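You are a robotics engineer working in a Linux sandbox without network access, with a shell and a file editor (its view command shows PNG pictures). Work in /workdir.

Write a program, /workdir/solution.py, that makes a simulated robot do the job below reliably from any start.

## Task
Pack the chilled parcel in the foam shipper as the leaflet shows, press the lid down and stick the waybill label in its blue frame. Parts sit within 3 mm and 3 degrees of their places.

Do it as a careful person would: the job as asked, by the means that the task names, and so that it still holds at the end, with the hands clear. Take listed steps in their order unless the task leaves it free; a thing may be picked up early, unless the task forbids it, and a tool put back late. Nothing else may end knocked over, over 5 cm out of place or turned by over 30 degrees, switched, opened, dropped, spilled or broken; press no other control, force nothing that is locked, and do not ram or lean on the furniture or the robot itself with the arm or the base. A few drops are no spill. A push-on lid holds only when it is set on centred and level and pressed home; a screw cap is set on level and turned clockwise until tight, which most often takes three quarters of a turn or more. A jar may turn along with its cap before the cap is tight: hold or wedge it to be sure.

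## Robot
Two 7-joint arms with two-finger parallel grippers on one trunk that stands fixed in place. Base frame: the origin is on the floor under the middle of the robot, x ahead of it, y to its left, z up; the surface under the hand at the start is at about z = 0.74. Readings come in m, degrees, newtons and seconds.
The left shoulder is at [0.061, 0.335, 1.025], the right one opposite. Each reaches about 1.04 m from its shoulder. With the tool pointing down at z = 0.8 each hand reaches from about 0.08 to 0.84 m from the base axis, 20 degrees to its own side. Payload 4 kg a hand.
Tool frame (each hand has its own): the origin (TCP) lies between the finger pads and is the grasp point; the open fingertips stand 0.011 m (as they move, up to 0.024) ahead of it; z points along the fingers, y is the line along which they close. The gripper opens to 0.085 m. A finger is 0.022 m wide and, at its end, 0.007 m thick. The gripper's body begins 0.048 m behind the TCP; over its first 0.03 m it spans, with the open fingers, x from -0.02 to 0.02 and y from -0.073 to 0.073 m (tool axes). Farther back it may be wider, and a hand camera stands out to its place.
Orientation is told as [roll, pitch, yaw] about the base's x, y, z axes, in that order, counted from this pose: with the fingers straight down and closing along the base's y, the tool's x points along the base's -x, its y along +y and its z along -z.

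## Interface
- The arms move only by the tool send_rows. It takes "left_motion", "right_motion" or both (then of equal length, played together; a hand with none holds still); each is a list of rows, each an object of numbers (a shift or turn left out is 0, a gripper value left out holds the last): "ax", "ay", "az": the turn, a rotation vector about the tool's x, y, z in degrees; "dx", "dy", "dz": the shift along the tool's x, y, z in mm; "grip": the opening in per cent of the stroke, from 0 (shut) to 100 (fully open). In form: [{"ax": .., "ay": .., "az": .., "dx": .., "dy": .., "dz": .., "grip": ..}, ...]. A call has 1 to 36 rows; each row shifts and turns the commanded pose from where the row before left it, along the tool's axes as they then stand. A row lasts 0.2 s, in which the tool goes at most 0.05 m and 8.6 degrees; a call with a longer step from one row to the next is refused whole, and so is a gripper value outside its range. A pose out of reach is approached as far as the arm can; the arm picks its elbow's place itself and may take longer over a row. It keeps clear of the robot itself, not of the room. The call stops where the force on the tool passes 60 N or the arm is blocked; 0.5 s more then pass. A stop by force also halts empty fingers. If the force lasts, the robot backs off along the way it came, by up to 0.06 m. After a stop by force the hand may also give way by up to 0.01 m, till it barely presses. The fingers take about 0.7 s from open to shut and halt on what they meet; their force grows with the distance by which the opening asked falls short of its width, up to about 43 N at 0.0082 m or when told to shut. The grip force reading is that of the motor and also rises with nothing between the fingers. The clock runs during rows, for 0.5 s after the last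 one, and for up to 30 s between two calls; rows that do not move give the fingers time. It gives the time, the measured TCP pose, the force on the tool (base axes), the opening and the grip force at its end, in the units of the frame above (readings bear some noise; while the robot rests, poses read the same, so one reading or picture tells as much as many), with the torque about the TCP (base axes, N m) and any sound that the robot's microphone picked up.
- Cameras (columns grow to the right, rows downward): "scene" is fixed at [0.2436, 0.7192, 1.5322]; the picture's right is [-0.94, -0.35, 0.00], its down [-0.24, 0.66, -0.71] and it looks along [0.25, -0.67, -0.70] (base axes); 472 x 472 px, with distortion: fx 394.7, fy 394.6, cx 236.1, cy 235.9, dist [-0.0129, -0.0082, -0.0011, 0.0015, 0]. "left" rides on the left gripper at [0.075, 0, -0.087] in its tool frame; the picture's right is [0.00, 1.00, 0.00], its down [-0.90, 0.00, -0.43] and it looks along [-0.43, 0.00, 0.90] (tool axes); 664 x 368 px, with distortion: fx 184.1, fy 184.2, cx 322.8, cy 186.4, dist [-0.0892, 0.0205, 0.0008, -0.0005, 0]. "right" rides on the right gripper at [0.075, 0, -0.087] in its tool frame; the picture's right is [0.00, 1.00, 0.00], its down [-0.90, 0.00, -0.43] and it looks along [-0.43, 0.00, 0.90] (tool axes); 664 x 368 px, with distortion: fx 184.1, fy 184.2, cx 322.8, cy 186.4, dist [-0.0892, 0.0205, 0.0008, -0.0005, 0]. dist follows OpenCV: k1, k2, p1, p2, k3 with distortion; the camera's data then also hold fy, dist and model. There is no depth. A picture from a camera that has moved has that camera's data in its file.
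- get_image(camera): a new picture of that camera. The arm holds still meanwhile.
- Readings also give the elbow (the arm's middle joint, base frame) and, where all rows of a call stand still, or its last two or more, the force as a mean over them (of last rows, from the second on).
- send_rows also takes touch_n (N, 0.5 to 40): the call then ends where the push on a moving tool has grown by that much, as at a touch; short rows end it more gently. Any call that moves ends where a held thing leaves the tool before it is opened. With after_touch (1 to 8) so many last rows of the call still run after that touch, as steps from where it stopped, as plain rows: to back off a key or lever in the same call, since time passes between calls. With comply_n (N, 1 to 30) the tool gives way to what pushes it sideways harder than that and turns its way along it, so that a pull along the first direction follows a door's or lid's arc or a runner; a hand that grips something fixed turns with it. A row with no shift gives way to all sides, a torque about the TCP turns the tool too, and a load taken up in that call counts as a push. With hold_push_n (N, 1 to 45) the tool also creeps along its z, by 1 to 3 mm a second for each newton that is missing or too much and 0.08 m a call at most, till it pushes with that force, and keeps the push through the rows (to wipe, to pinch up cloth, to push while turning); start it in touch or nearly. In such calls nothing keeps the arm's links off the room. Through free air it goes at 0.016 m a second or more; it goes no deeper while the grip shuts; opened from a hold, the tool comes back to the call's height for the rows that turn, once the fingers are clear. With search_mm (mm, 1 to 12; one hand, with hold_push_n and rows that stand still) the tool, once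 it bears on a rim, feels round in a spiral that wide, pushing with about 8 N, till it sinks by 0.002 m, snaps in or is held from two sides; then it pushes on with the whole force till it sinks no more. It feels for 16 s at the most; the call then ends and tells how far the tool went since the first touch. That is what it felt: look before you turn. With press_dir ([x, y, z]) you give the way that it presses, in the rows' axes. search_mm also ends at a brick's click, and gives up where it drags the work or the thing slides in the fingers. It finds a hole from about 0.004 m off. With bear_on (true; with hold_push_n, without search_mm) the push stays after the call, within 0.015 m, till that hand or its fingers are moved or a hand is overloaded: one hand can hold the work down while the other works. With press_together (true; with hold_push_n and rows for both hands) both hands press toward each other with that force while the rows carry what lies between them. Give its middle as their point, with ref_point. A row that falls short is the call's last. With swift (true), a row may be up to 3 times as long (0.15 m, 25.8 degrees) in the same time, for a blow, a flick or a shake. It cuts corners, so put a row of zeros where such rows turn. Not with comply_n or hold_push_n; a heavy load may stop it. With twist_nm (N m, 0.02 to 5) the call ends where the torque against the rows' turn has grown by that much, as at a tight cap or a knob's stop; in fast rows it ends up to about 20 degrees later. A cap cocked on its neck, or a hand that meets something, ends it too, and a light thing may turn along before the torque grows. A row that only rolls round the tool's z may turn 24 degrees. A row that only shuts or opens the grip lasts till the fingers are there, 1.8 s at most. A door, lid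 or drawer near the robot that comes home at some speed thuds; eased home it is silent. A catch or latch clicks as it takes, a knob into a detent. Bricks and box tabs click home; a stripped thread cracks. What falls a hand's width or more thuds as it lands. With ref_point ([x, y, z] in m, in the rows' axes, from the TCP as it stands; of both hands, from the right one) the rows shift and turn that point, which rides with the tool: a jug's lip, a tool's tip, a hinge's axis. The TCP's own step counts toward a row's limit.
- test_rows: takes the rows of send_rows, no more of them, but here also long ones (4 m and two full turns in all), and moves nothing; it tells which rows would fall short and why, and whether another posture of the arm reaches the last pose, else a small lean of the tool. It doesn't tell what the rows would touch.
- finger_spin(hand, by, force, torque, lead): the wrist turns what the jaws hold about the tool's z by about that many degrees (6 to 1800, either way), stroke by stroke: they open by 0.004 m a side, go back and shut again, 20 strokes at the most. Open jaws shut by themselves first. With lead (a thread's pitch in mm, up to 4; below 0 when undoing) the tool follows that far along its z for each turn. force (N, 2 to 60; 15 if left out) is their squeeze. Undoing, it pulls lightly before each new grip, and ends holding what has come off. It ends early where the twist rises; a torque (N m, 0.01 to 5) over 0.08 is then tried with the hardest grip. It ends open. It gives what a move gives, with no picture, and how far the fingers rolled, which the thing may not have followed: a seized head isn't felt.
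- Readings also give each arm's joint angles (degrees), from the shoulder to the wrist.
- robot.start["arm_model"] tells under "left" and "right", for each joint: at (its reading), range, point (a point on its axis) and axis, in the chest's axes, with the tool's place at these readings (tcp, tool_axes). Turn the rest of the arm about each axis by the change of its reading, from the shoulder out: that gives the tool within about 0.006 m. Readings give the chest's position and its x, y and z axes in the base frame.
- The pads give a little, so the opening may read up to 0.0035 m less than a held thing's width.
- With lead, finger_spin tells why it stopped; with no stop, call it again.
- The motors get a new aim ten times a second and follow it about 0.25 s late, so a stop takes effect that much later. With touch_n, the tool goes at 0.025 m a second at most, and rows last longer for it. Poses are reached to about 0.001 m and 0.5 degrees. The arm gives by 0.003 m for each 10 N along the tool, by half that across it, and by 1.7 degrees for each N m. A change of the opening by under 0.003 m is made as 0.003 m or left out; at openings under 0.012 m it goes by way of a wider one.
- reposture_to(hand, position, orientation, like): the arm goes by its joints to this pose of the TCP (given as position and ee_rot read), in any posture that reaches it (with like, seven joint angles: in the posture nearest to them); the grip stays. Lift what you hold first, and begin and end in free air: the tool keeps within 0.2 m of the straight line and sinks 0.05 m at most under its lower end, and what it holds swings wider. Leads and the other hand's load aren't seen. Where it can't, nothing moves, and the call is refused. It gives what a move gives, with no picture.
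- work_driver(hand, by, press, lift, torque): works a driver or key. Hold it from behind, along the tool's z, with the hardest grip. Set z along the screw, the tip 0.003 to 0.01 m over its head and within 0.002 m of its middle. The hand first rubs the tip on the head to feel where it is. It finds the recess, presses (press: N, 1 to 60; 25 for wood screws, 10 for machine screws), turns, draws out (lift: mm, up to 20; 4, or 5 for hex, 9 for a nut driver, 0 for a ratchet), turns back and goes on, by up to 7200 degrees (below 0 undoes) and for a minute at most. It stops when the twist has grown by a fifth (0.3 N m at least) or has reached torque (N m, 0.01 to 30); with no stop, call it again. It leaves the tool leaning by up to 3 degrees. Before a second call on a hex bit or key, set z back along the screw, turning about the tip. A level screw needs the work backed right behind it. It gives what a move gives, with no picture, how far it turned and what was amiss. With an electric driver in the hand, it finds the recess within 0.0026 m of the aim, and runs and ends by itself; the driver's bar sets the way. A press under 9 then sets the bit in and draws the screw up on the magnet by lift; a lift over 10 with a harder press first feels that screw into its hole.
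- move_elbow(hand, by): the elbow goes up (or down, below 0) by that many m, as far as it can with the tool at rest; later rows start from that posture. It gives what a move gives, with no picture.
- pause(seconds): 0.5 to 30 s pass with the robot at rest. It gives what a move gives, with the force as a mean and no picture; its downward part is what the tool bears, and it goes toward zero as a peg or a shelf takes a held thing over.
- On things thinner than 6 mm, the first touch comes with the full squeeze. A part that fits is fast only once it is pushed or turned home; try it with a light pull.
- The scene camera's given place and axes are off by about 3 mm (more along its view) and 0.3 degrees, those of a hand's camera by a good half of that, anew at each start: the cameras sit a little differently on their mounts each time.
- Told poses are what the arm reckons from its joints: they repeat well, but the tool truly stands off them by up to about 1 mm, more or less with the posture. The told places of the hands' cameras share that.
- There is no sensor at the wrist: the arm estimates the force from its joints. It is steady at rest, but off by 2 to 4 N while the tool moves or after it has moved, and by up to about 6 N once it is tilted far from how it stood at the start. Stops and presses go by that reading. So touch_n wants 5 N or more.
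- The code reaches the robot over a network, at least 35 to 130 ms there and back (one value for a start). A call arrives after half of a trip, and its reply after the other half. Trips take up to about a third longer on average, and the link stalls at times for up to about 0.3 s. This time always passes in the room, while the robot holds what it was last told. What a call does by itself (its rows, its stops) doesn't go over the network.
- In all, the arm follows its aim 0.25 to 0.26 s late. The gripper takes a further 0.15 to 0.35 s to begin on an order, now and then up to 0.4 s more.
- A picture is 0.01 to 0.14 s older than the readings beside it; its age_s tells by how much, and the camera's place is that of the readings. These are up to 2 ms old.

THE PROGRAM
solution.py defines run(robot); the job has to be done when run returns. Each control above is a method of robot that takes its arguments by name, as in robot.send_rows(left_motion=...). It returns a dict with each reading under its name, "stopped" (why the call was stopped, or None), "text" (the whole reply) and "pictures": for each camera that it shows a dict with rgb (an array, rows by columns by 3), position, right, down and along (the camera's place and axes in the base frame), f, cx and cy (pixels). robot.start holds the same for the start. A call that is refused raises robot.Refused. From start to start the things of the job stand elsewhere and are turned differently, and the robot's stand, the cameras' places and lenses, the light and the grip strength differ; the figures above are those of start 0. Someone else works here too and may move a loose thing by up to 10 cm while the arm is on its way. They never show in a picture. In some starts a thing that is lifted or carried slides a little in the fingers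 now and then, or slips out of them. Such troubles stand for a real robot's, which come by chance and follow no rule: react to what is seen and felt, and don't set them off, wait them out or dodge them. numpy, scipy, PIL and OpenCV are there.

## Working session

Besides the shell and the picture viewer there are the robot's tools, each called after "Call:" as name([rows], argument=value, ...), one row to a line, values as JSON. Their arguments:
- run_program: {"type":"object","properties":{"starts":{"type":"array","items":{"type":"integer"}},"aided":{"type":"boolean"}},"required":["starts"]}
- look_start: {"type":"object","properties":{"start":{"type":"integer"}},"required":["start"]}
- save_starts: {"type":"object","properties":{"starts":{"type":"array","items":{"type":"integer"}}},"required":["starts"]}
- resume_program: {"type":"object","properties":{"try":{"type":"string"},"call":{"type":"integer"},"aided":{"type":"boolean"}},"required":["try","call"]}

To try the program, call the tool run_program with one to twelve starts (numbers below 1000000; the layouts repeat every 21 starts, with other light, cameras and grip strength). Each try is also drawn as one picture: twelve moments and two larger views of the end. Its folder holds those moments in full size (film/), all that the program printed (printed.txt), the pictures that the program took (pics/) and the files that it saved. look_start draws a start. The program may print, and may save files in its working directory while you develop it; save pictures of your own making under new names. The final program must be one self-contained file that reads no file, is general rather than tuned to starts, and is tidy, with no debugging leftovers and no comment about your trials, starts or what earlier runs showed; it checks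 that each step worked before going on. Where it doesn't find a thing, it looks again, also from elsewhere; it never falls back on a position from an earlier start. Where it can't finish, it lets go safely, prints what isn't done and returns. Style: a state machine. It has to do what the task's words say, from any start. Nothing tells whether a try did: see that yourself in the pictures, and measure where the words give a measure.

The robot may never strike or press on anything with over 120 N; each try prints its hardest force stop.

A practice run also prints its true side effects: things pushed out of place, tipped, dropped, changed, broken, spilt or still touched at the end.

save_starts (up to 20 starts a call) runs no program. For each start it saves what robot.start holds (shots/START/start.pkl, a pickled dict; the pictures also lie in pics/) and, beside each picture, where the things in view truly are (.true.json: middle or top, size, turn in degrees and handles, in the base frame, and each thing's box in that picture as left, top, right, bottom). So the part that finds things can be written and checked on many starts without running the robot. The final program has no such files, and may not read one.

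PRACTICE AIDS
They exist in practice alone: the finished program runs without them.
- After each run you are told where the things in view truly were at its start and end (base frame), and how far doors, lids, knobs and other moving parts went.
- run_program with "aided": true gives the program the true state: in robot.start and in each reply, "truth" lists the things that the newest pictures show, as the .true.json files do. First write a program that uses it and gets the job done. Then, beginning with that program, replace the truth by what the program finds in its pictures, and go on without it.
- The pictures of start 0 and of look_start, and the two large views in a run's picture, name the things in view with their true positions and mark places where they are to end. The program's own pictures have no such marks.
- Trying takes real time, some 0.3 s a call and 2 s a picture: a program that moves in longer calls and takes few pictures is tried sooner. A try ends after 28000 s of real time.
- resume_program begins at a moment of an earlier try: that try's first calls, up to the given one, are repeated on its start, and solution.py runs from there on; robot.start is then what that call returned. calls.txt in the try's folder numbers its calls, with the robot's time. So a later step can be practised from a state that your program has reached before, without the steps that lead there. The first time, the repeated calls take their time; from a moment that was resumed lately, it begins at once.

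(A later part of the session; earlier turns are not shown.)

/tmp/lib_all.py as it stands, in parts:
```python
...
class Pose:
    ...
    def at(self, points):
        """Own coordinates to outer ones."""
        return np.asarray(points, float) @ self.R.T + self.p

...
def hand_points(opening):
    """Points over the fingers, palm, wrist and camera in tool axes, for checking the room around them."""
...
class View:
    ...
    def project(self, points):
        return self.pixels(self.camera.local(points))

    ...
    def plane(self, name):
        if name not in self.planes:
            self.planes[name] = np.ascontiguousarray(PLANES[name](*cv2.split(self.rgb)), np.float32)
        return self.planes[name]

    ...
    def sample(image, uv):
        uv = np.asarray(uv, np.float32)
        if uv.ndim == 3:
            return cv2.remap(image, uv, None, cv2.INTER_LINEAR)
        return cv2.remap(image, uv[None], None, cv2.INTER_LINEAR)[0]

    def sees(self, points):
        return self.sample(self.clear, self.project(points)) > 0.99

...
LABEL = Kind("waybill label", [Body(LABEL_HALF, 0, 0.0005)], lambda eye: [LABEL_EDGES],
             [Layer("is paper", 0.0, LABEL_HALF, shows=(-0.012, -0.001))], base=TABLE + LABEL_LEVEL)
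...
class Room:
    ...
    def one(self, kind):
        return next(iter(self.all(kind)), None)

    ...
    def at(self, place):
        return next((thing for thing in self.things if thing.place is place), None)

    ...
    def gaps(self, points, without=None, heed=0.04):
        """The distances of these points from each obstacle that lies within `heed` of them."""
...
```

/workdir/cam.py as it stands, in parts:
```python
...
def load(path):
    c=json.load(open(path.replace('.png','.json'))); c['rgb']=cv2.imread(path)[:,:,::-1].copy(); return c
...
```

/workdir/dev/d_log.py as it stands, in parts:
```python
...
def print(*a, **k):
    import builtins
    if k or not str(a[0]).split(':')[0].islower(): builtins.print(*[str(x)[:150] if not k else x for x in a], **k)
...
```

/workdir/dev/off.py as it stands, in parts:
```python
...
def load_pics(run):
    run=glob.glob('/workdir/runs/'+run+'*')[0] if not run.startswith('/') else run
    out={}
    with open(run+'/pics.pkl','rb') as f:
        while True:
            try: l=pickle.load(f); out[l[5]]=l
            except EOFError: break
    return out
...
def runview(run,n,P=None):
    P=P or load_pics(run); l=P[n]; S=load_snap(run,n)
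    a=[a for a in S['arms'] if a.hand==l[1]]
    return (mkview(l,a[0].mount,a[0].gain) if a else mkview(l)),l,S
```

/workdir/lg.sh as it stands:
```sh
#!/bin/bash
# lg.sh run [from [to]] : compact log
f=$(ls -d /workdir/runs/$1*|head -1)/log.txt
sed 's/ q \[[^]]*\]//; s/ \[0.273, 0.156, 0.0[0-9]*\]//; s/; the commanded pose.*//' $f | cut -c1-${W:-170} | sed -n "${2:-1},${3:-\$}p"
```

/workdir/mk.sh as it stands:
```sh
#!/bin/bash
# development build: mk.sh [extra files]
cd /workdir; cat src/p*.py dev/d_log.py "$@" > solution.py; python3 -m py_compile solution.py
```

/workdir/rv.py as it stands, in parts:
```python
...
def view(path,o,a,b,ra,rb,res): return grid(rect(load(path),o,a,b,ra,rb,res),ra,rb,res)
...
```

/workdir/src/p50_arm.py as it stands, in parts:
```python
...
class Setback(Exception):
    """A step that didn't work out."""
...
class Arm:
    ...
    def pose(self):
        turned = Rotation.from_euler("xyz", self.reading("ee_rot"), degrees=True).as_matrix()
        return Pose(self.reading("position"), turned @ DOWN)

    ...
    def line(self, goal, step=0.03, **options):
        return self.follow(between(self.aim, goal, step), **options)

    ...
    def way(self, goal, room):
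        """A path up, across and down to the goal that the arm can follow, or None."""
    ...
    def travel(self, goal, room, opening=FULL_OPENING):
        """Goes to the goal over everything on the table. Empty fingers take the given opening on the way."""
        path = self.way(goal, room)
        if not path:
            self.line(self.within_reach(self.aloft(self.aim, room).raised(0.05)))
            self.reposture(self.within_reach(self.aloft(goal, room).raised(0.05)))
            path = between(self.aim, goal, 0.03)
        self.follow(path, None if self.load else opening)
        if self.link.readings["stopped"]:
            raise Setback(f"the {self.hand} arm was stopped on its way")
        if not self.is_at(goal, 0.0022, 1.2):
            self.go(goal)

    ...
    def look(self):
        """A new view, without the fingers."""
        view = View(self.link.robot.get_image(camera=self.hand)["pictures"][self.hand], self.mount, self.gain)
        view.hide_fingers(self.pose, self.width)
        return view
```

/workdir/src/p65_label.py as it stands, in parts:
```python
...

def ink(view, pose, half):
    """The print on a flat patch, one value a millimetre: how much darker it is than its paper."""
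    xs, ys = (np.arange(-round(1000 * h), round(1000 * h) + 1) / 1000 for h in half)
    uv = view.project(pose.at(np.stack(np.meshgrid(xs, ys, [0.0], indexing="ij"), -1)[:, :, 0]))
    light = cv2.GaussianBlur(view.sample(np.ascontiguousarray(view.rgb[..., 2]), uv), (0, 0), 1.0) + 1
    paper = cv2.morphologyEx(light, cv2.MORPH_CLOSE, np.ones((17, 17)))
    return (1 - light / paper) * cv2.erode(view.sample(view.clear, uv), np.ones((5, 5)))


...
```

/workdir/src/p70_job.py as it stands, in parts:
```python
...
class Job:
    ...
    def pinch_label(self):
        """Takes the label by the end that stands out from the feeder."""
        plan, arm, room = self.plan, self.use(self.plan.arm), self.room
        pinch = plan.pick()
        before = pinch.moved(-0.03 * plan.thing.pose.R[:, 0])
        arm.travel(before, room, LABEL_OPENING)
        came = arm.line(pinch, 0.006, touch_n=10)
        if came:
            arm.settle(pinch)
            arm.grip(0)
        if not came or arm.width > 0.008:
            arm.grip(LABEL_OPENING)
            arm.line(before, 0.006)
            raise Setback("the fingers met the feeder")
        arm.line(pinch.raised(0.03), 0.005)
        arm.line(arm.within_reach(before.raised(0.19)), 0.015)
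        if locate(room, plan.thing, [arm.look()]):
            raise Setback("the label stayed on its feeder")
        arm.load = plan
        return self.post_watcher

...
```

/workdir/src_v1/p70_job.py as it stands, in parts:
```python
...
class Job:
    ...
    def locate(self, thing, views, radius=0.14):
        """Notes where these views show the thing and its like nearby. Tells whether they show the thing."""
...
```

```bash
cd /workdir && python3 - <<'E'
import re
p='src/p70_job.py'; s=open(p).read()
s=s.replace('''        if locate(room, plan.thing, [arm.look()]):
            raise Setback("the label stayed on its feeder")''','''        if shows_paper(arm.look(), plan.thing.pose):
            raise Setback("the label stayed on its feeder")''')
open(p,'w').write(s)
p='src/p65_label.py'; s=open(p).read()
s=s.replace('''def ink(view, pose, half):''','''def shows_paper(view, pose):
    """Tells whether this view shows paper where a label at this pose would lie."""
    points = pose.at([(x, y, 0) for x in np.linspace(-0.03, 0.05, 9) for y in np.linspace(-0.03, 0.03, 7)])
    seen = view.sees(points)
    return view.sample(view.plane("is paper"), view.project(points))[seen].sum() > 0.4 * seen.sum()


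def ink(view, pose, half):''')
open(p,'w').write(s)
p='src/p50_arm.py'; s=open(p).read()
s=s.replace('''        path = self.way(goal, room)
        if not path:
            self.line(self.within_reach''','''        if room.gaps(goal.at(hand_points(opening)), self.load and self.load.thing).min() < -0.005:
            raise Setback(f"there is no room for the {self.hand} hand")
        path = self.way(goal, room)
        if not path:
            self.line(self.within_reach''')
open(p,'w').write(s)
E
cat > dev/t26.py <<'E'
from off import *
for run in ['043_start33','025_start27','034_start27','033_start27']:
    try: P=load_pics(run)
    except Exception as e: print(run,e); continue
    for n,l in P.items():
        if l[0] in('sight_label','pinch_label') and n<330+300*(run!='043_start33'):
            v,l,S=runview(run,n,P); room=S['room']; lab=room.one(LABEL)
            if not lab: continue
            pts=lab.pose.at([(x, y, 0) for x in np.linspace(-0.03, 0.05, 9) for y in np.linspace(-0.03, 0.03, 7)]); seen=v.sees(pts)
            print(run,n,l[0],seen.sum(),v.sample(v.plane('is paper'),v.project(pts))[seen].mean().round(2),shows_paper(v,lab.pose))
E
cd dev; python3 t26.py; cat x18.py; ls ../runs/043_start33/snap
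```

```text
043_start33 315 sight_label 63 0.93 True
043_start33 322 pinch_label 59 0.83 True
025_start27 541 sight_label 63 0.89 True
034_start27 542 sight_label 63 0.96 True
034_start27 549 pinch_label 63 0.0 False
RESUME = (snap_path('025_start27', 538), 'choose')
0040_choose.pkl
0057_choose.pkl
0078_choose.pkl
0098_choose.pkl
0120_choose.pkl
0136_choose.pkl
0152_choose.pkl
0169_choose.pkl
0185_choose.pkl
0202_choose.pkl
0221_choose.pkl
0237_choose.pkl
0256_choose.pkl
0275_choose.pkl
0296_choose.pkl
0310_choose.pkl
0315_pinch_label.pkl
0322_recover.pkl
0327_choose.pkl
0330_recover.pkl
0335_choose.pkl
0357_choose.pkl
0363_recover.pkl
0369_choose.pkl
0372_recover.pkl
0378_choose.pkl
0381_recover.pkl
0387_choose.pkl
0390_recover.pkl
0396_choose.pkl
0399_recover.pkl
0405_choose.pkl
0408_recover.pkl
0414_choose.pkl
0417_recover.pkl
0423_choose.pkl
0426_recover.pkl
0432_choose.pkl
0435_recover.pkl
0441_choose.pkl
0444_recover.pkl
0450_choose.pkl
0453_recover.pkl
0459_choose.pkl
0462_recover.pkl
0468_choose.pkl
0471_recover.pkl
0476_choose.pkl
0479_recover.pkl
0485_choose.pkl
0488_recover.pkl
0494_choose.pkl
0497_recover.pkl
0503_choose.pkl
0506_recover.pkl
0512_choose.pkl
0515_recover.pkl
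0521_choose.pkl
```

```bash
cd /workdir && echo "RESUME = (snap_path('043_start33', 310), 'choose')" > dev/x23.py && ./mk.sh dev/x23.py && sed -n 305,312p runs/043_start33/calls.txt
```

```text
305 474.2 s send_rows
306 476.8 s send_rows
307 478.5 s send_rows
308 478.6 s test_rows
309 479.9 s send_rows
310 480.0 s get_image
311 480.2 s test_rows
312 483.0 s send_rows
```

Call:
resume_program(try="043_start33", call=310, aided=true)

```text
start 33: the program ran to its end; ended at 633 s after 86 calls; force stops 0; side effects: none; picture: runs/044_start33/film.png
truly, at the start (base frame, m): foam shipper middle [0.504, 0.023, 0.771], turned -13.0 degrees; long divider middle [0.763, 0.03, 0.767], turned -90.0 degrees; short divider middle [0.725, 0.03, 0.767], turned -90.0 degrees; short divider middle [0.687, 0.03, 0.767], turned -90.0 degrees; chilli sauce bottle middle [0.487, -0.173, 0.779], turned 53.0 degrees; honey bottle middle [0.639, -0.15, 0.779], turned -58.0 degrees; chilli sauce bottle middle [0.615, -0.244, 0.779], turned -16.0 degrees; chilli sauce bottle middle [0.56, -0.375, 0.779], turned -68.0 degrees; honey bottle middle [0.361, -0.192, 0.779], turned -28.0 degrees; chilli sauce bottle middle [0.53, -0.288, 0.779], turned 61.0 degrees; ice brick middle [0.444, 0.28, 0.774], turned -101.0 degrees; ice brick middle [0.617, 0.421, 0.774], turned 168.0 degrees; ice brick middle [0.318, 0.375, 0.774], turned 149.0 degrees; ice brick middle [0.472, 0.212, 0.774], turned 53.0 degrees; foam lid middle [0.791, 0.478, 0.777], turned 81.0 degrees; waybill label middle [0.785, -0.251, 0.815], turned -105.0 degrees
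truly, at the end (base frame, m): foam shipper middle [0.507, 0.024, 0.771], turned -13.0 degrees; foam lid middle [0.508, 0.025, 0.831], turned -13.0 degrees; waybill label middle [0.508, 0.026, 0.85], turned -103.0 degrees; platen roller middle [0.495, -0.52, 0.755], turned -90.0 degrees; print head middle [0.555, -0.5, 0.765], turned -90.0 degrees; roll cover middle [0.66, -0.495, 0.785], turned -90.0 degrees; shelf divider middle [0.59, 0.642, 0.768], turned -90.0 degrees; shelf divider middle [0.59, 0.682, 0.768], turned -90.0 degrees; shelf divider middle [0.59, 0.722, 0.768], turned -90.0 degrees; printer body middle [0.605, -0.723, 0.775], turned -90.0 degrees
The parcel is packed, shut and labelled.
```

```bash
cd /workdir && W=200 ./lg.sh 044 | grep -v "send_ . n5 \|n10 " | head -90
```

```text
== choose #310 t480.0 
== sight_label #310 t480.0 
  #312 t483.0 send_ l n11 [0.4183, 0.4506, 1.0194] F [1.5, -1.6, 0.0] w 0.0852 0.0 
  #314 t486.0 send_ r n11 [0.6981, -0.2245, 0.8764] F [0.0, -1.2, 0.6] w 0.0848 0.0 
  #315 pic right | label-lid [334.7, -205.0, -16.0] yaw -2.0 tilt 0 z [0.815, 0.816] lid tilt 0 | lid true-believed [0.2, -0.9, -0.0]
== pinch_label #315 t486.0 
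  #317 t493.2 send_ r n25 [0.6877, -0.2231, 0.8222] F [-1.9, -1.4, 0.6] w 0.0276 0.1 
  #318 t495.2 send_ r n6 [0.7165, -0.2309, 0.8227] F [-1.3, -2.0, 1.3] w 0.0276 0.1 
  #319 t496.7 send_ r n1 [0.7175, -0.2311, 0.827] F [-2.5, -2.1, 5.5] w 0.0004 21.9 
  #320 t498.9 send_ r n8 [0.7161, -0.2309, 0.8526] F [-1.4, -0.7, 0.2] w 0.0004 21.8 
  #321 t501.9 send_ r n12 [0.6877, -0.2229, 1.0124] F [-2.1, -1.1, -0.3] w 0.0004 21.4 
  #322 pic right | label-lid [294.2, -202.9, 147.0] yaw -2.0 tilt 36 z [0.944, 1.011] lid tilt 0 | lid true-believed [0.2, -0.9, -0.0]
== post_watcher #322 t501.9 
  #324 t507.4 send_ l n22 [0.6113, 0.1396, 0.9087] F [0.7, 0.3, 0.4] w 0.0852 0.0 
  #325 pic left | label-lid [294.4, -203.9, 147.0] yaw -2.0 tilt 36 z [0.944, 1.011] lid tilt 0 | lid true-believed [0.2, -0.9, -0.0]
     fit[sight_frame] share 1.00 n129 shift [0.1, -0.7, 0.0] turn 0.0
== lay_label #325 t507.4 
  #328 t514.1 send_ r n15 [0.4608, 0.0336, 0.9318] F [-2.1, -0.4, -0.1] w 0.0004 21.8 
  #329 pic left | label-lid [12.6, -1.2, 58.0] yaw 0.0 tilt 38 z [0.85, 0.928] lid tilt 0 | lid true-believed [0.2, -0.9, -0.0]
     fit[sight_frame] share 0.90 n129 shift [0.1, -0.8, 0.0] turn 0.0
     match [0.6, -1.4, 0.2, 27.7] 0.98
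  #330 t515.5 send_ r n2 [0.4611, 0.0346, 0.9316] F [-2.1, -1.2, 0.3] w 0.0004 21.7 
  #331 pic left | label-lid [13.1, 0.9, 58.0] yaw 0.0 tilt 38 z [0.85, 0.928] lid tilt 0 | lid true-believed [0.2, -0.9, -0.0]
     fit[sight_frame] share 0.91 n129 shift [0.1, -0.8, 0.0] turn 0.0
     match [0.8, -0.3, 0.3, 27.5] 0.98
== stick_label #331 t515.5 
  #332 t518.1 send_ r n7 [0.4527, 0.0369, 0.913] F [-1.0, 0.6, 1.7] w 0.0004 21.9 
  #333 pic left | label-lid [8.0, 0.8, 48.0] yaw 0.0 tilt 28 z [0.85, 0.909] lid tilt 0 | lid true-believed [0.2, -0.9, -0.0]
     fit[sight_frame] share 1.00 n129 shift [0.1, -0.8, 0.0] turn 0.0
     match [0.5, 0.0, 0.4, 10.8] 0.97
  #334 t521.5 send_ r n11 [0.4472, 0.0382, 0.8897] F [-0.8, -1.2, 0.8] w 0.0004 21.5 
  #335 pic left | label-lid [4.9, 1.1, 37.0] yaw 0.0 tilt 4 z [0.85, 0.885] lid tilt 0 | lid true-believed [0.2, -0.9, -0.0]
     fit[sight_frame] share 1.00 n129 shift [0.2, -1.0, 0.0] turn 0.0
     match [-0.0, 0.2, 0.4, 2.4] 0.97
  #336 t523.2 send_ r n1 [0.4471, 0.0382, 0.8896] F [-0.9, -1.5, 1.2] w 0.012 0.1 
  #337 t525.6 send_ r n9 [0.4188, 0.0445, 0.9173] F [0.7, -0.4, 0.8] w 0.012 0.0 
  #338 t527.1 send_ r n4 [0.4188, 0.0442, 0.9777] F [-0.5, -1.4, 1.3] w 0.012 0.0 
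== choose #338 t527.1 
== press_label #338 t527.1 
  #340 t532.7 send_ l n22 [0.4191, 0.4503, 1.0197] F [1.5, -0.3, -0.3] w 0.0852 0.2 
  #342 t534.9 send_ r n7 [0.5289, 0.0186, 0.9047] F [-0.9, -1.1, 0.3] w 0.0 23.2 
  #343 t536.8 send_ r n6 [0.5285, 0.0183, 0.8766] F [0.4, 0.4, -0.8] w 0.0 23.6 
  #345 t540.8 send_ r n4 [0.5285, 0.0179, 0.901] F [0.6, -1.4, -0.3] w 0.0 23.5 
  #346 t542.7 send_ r n6 [0.537, 0.0517, 0.875] F [0.6, -1.8, -0.5] w 0.0 23.0 
  #348 t547.0 send_ r n4 [0.5369, 0.052, 0.901] F [0.2, -0.7, 0.6] w 0.0 23.0 
  #349 t549.0 send_ r n7 [0.5214, -0.0156, 0.8759] F [1.2, -0.7, -0.6] w 0.0 23.6 
  #351 t553.1 send_ r n4 [0.5216, -0.015, 0.902] F [1.2, -0.6, 0.8] w 0.0 23.5 
  #352 t555.1 send_ r n7 [0.554, 0.0129, 0.8757] F [-0.9, -1.2, 0.1] w 0.0 23.8 
  #354 t559.2 send_ r n4 [0.5544, 0.0128, 0.9023] F [-0.2, -0.8, -1.2] w 0.0 23.4 
  #355 t561.0 send_ r n6 [0.5615, 0.0452, 0.875] F [0.2, -1.4, -0.4] w 0.0 23.6 
  #357 t565.1 send_ r n4 [0.5625, 0.0457, 0.8996] F [-1.1, -1.4, -0.5] w 0.0 24.0 
  #358 t567.0 send_ r n6 [0.5466, -0.0214, 0.8749] F [-0.5, -0.9, 1.2] w 0.0 23.5 
  #360 t571.0 send_ r n4 [0.5467, -0.0207, 0.9022] F [-0.8, -1.1, -1.1] w 0.0 23.6 
  #361 t573.0 send_ r n7 [0.5037, 0.0235, 0.8754] F [-1.7, -0.4, 1.3] w 0.0 23.7 
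  #363 t577.1 send_ r n4 [0.5039, 0.0239, 0.9027] F [1.1, -0.1, 0.0] w 0.0 23.6 
  #364 t579.0 send_ r n6 [0.5115, 0.0573, 0.8755] F [1.3, -0.3, 1.6] w 0.0 23.2 
  #366 t583.0 send_ r n4 [0.5111, 0.0572, 0.9018] F [0.8, 1.0, 0.0] w 0.0 23.6 
  #367 t585.1 send_ r n7 [0.4962, -0.0091, 0.8749] F [-0.7, -0.1, -0.7] w 0.0 23.6 
  #369 t589.1 send_ r n4 [0.4966, -0.0084, 0.9026] F [1.3, -2.5, -0.4] w 0.0 23.6 
  #370 t591.2 send_ r n7 [0.4778, 0.0294, 0.8756] F [0.5, -1.4, -0.8] w 0.0 23.6 
  #372 t595.2 send_ r n4 [0.4781, 0.0288, 0.9025] F [0.0, 0.7, -1.1] w 0.0 23.4 
  #373 t597.1 send_ r n6 [0.4859, 0.0631, 0.8755] F [-0.1, 0.5, -0.3] w 0.0 22.9 
  #375 t601.2 send_ r n4 [0.4859, 0.0628, 0.9005] F [0.5, -1.0, -0.6] w 0.0 23.4 
  #376 t603.2 send_ r n7 [0.4702, -0.0034, 0.8762] F [0.3, -1.3, 0.2] w 0.0 23.0 
  #378 t607.3 send_ r n4 [0.471, -0.0033, 0.9023] F [0.8, -1.4, 0.4] w 0.0 23.5 
  #379 t609.4 send_ r n7 [0.4525, 0.0353, 0.876] F [-0.6, -1.5, -1.7] w 0.0 23.6 
  #381 t613.4 send_ r n4 [0.4526, 0.0356, 0.903] F [0.1, 0.1, -2.2] w 0.0 23.4 
  #382 t615.3 send_ r n6 [0.4608, 0.0687, 0.8754] F [-0.8, 0.5, 0.8] w 0.0 23.0 
  #384 t619.3 send_ r n4 [0.4604, 0.0684, 0.902] F [0.0, -0.1, 0.8] w 0.0 23.1 
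  #385 t621.4 send_ r n7 [0.4457, 0.0026, 0.8753] F [0.9, -0.1, 0.2] w 0.0 23.7 
  #387 t625.4 send_ r n4 [0.4462, 0.0029, 0.9027] F [1.5, -1.5, -1.0] w 0.0 23.3 
== inspect_lid #387 t625.4 
  #389 t626.8 send_ r n3 [0.4967, -0.0057, 0.9437] F [0.4, 0.3, -0.9] w 0.0732 0.0 
  #390 pic right | label-lid [-0.2, 1.0, 19.0] yaw 0.0 tilt 0 z [0.85, 0.85] lid tilt 0 | lid true-believed [4.2, 1.1, -0.0]
     fit[inspect_lid] share 1.00 n302 shift [2.7, 2.1, -0.4] turn 0.3
== choose #390 t626.8 
== inspect_label #390 t626.8 
  #392 t628.2 send_ r n2 [0.4992, -0.0031, 0.9434] F [-0.3, -0.4, 0.2] w 0.0852 0.1 
  #393 pic right | label-lid [-0.2, 1.0, 19.0] yaw 0.0 tilt 0 z [0.85, 0.85] lid tilt 0 | lid true-believed [1.5, -1.0, -0.0]
     fit[sight_frame] share 1.00 n129 shift [0.5, 0.1, 0.0] turn 0.1
     match [0.1, 0.5, 0.3, 0.5] 0.96
== finish #393 t628.2 
  #395 t631.9 send_ r n12 [0.4188, -0.4495, 1.0227] F [1.1, -1.1, -0.1] w 0.0852 0.1 
  #396 t633.0 send_ r n2 [0.4201, -0.4494, 1.0202] F [1.5, -1.0, -0.5] w 0.0852 0.0 
== end t633.0
```

View /workdir/runs/044_start33/film.png

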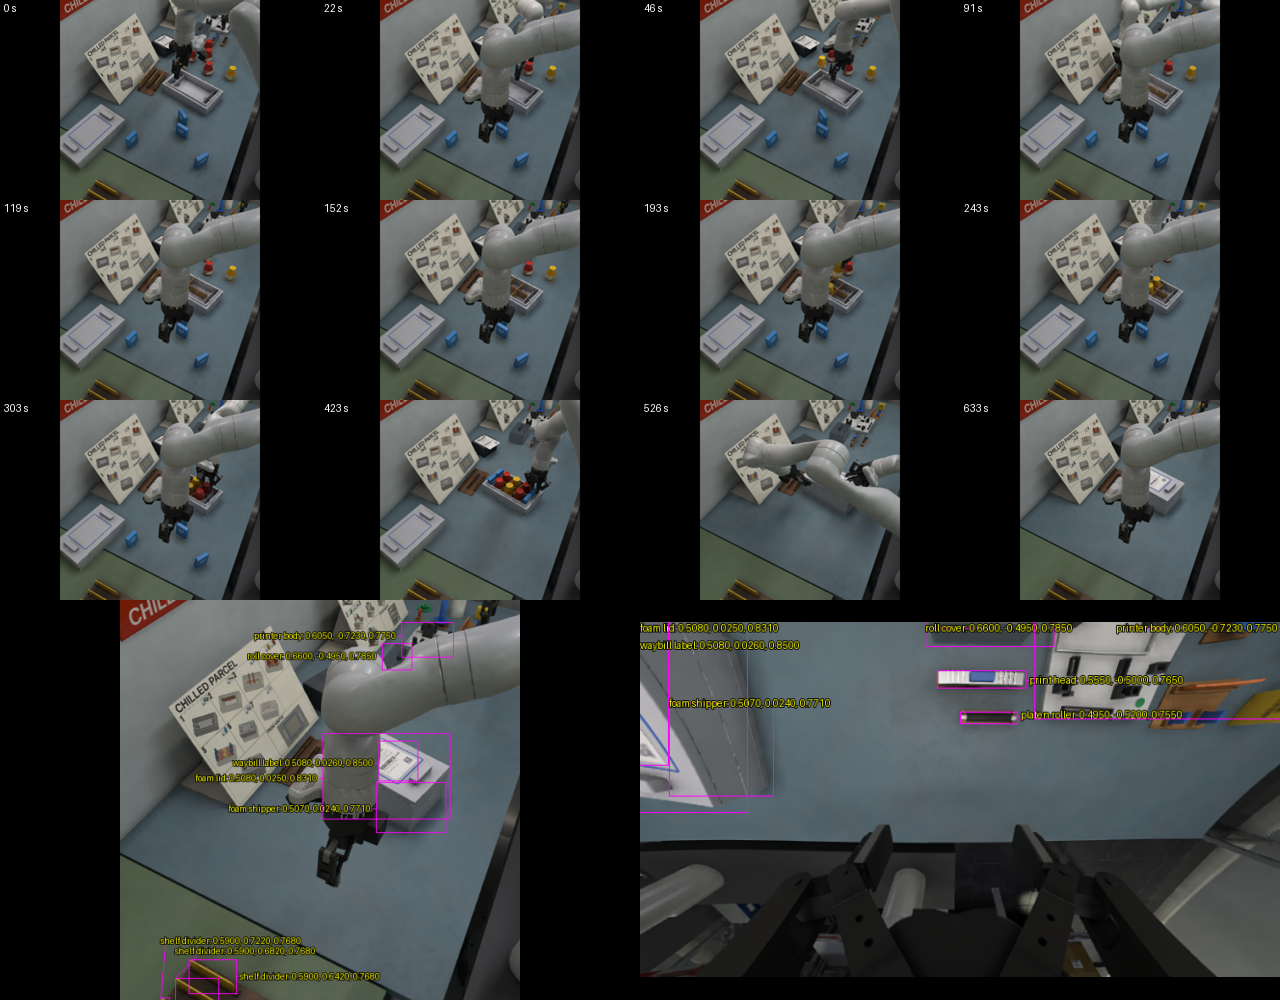

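```bash
cd /workdir && ./mk.sh
```

```text
(no output)
```

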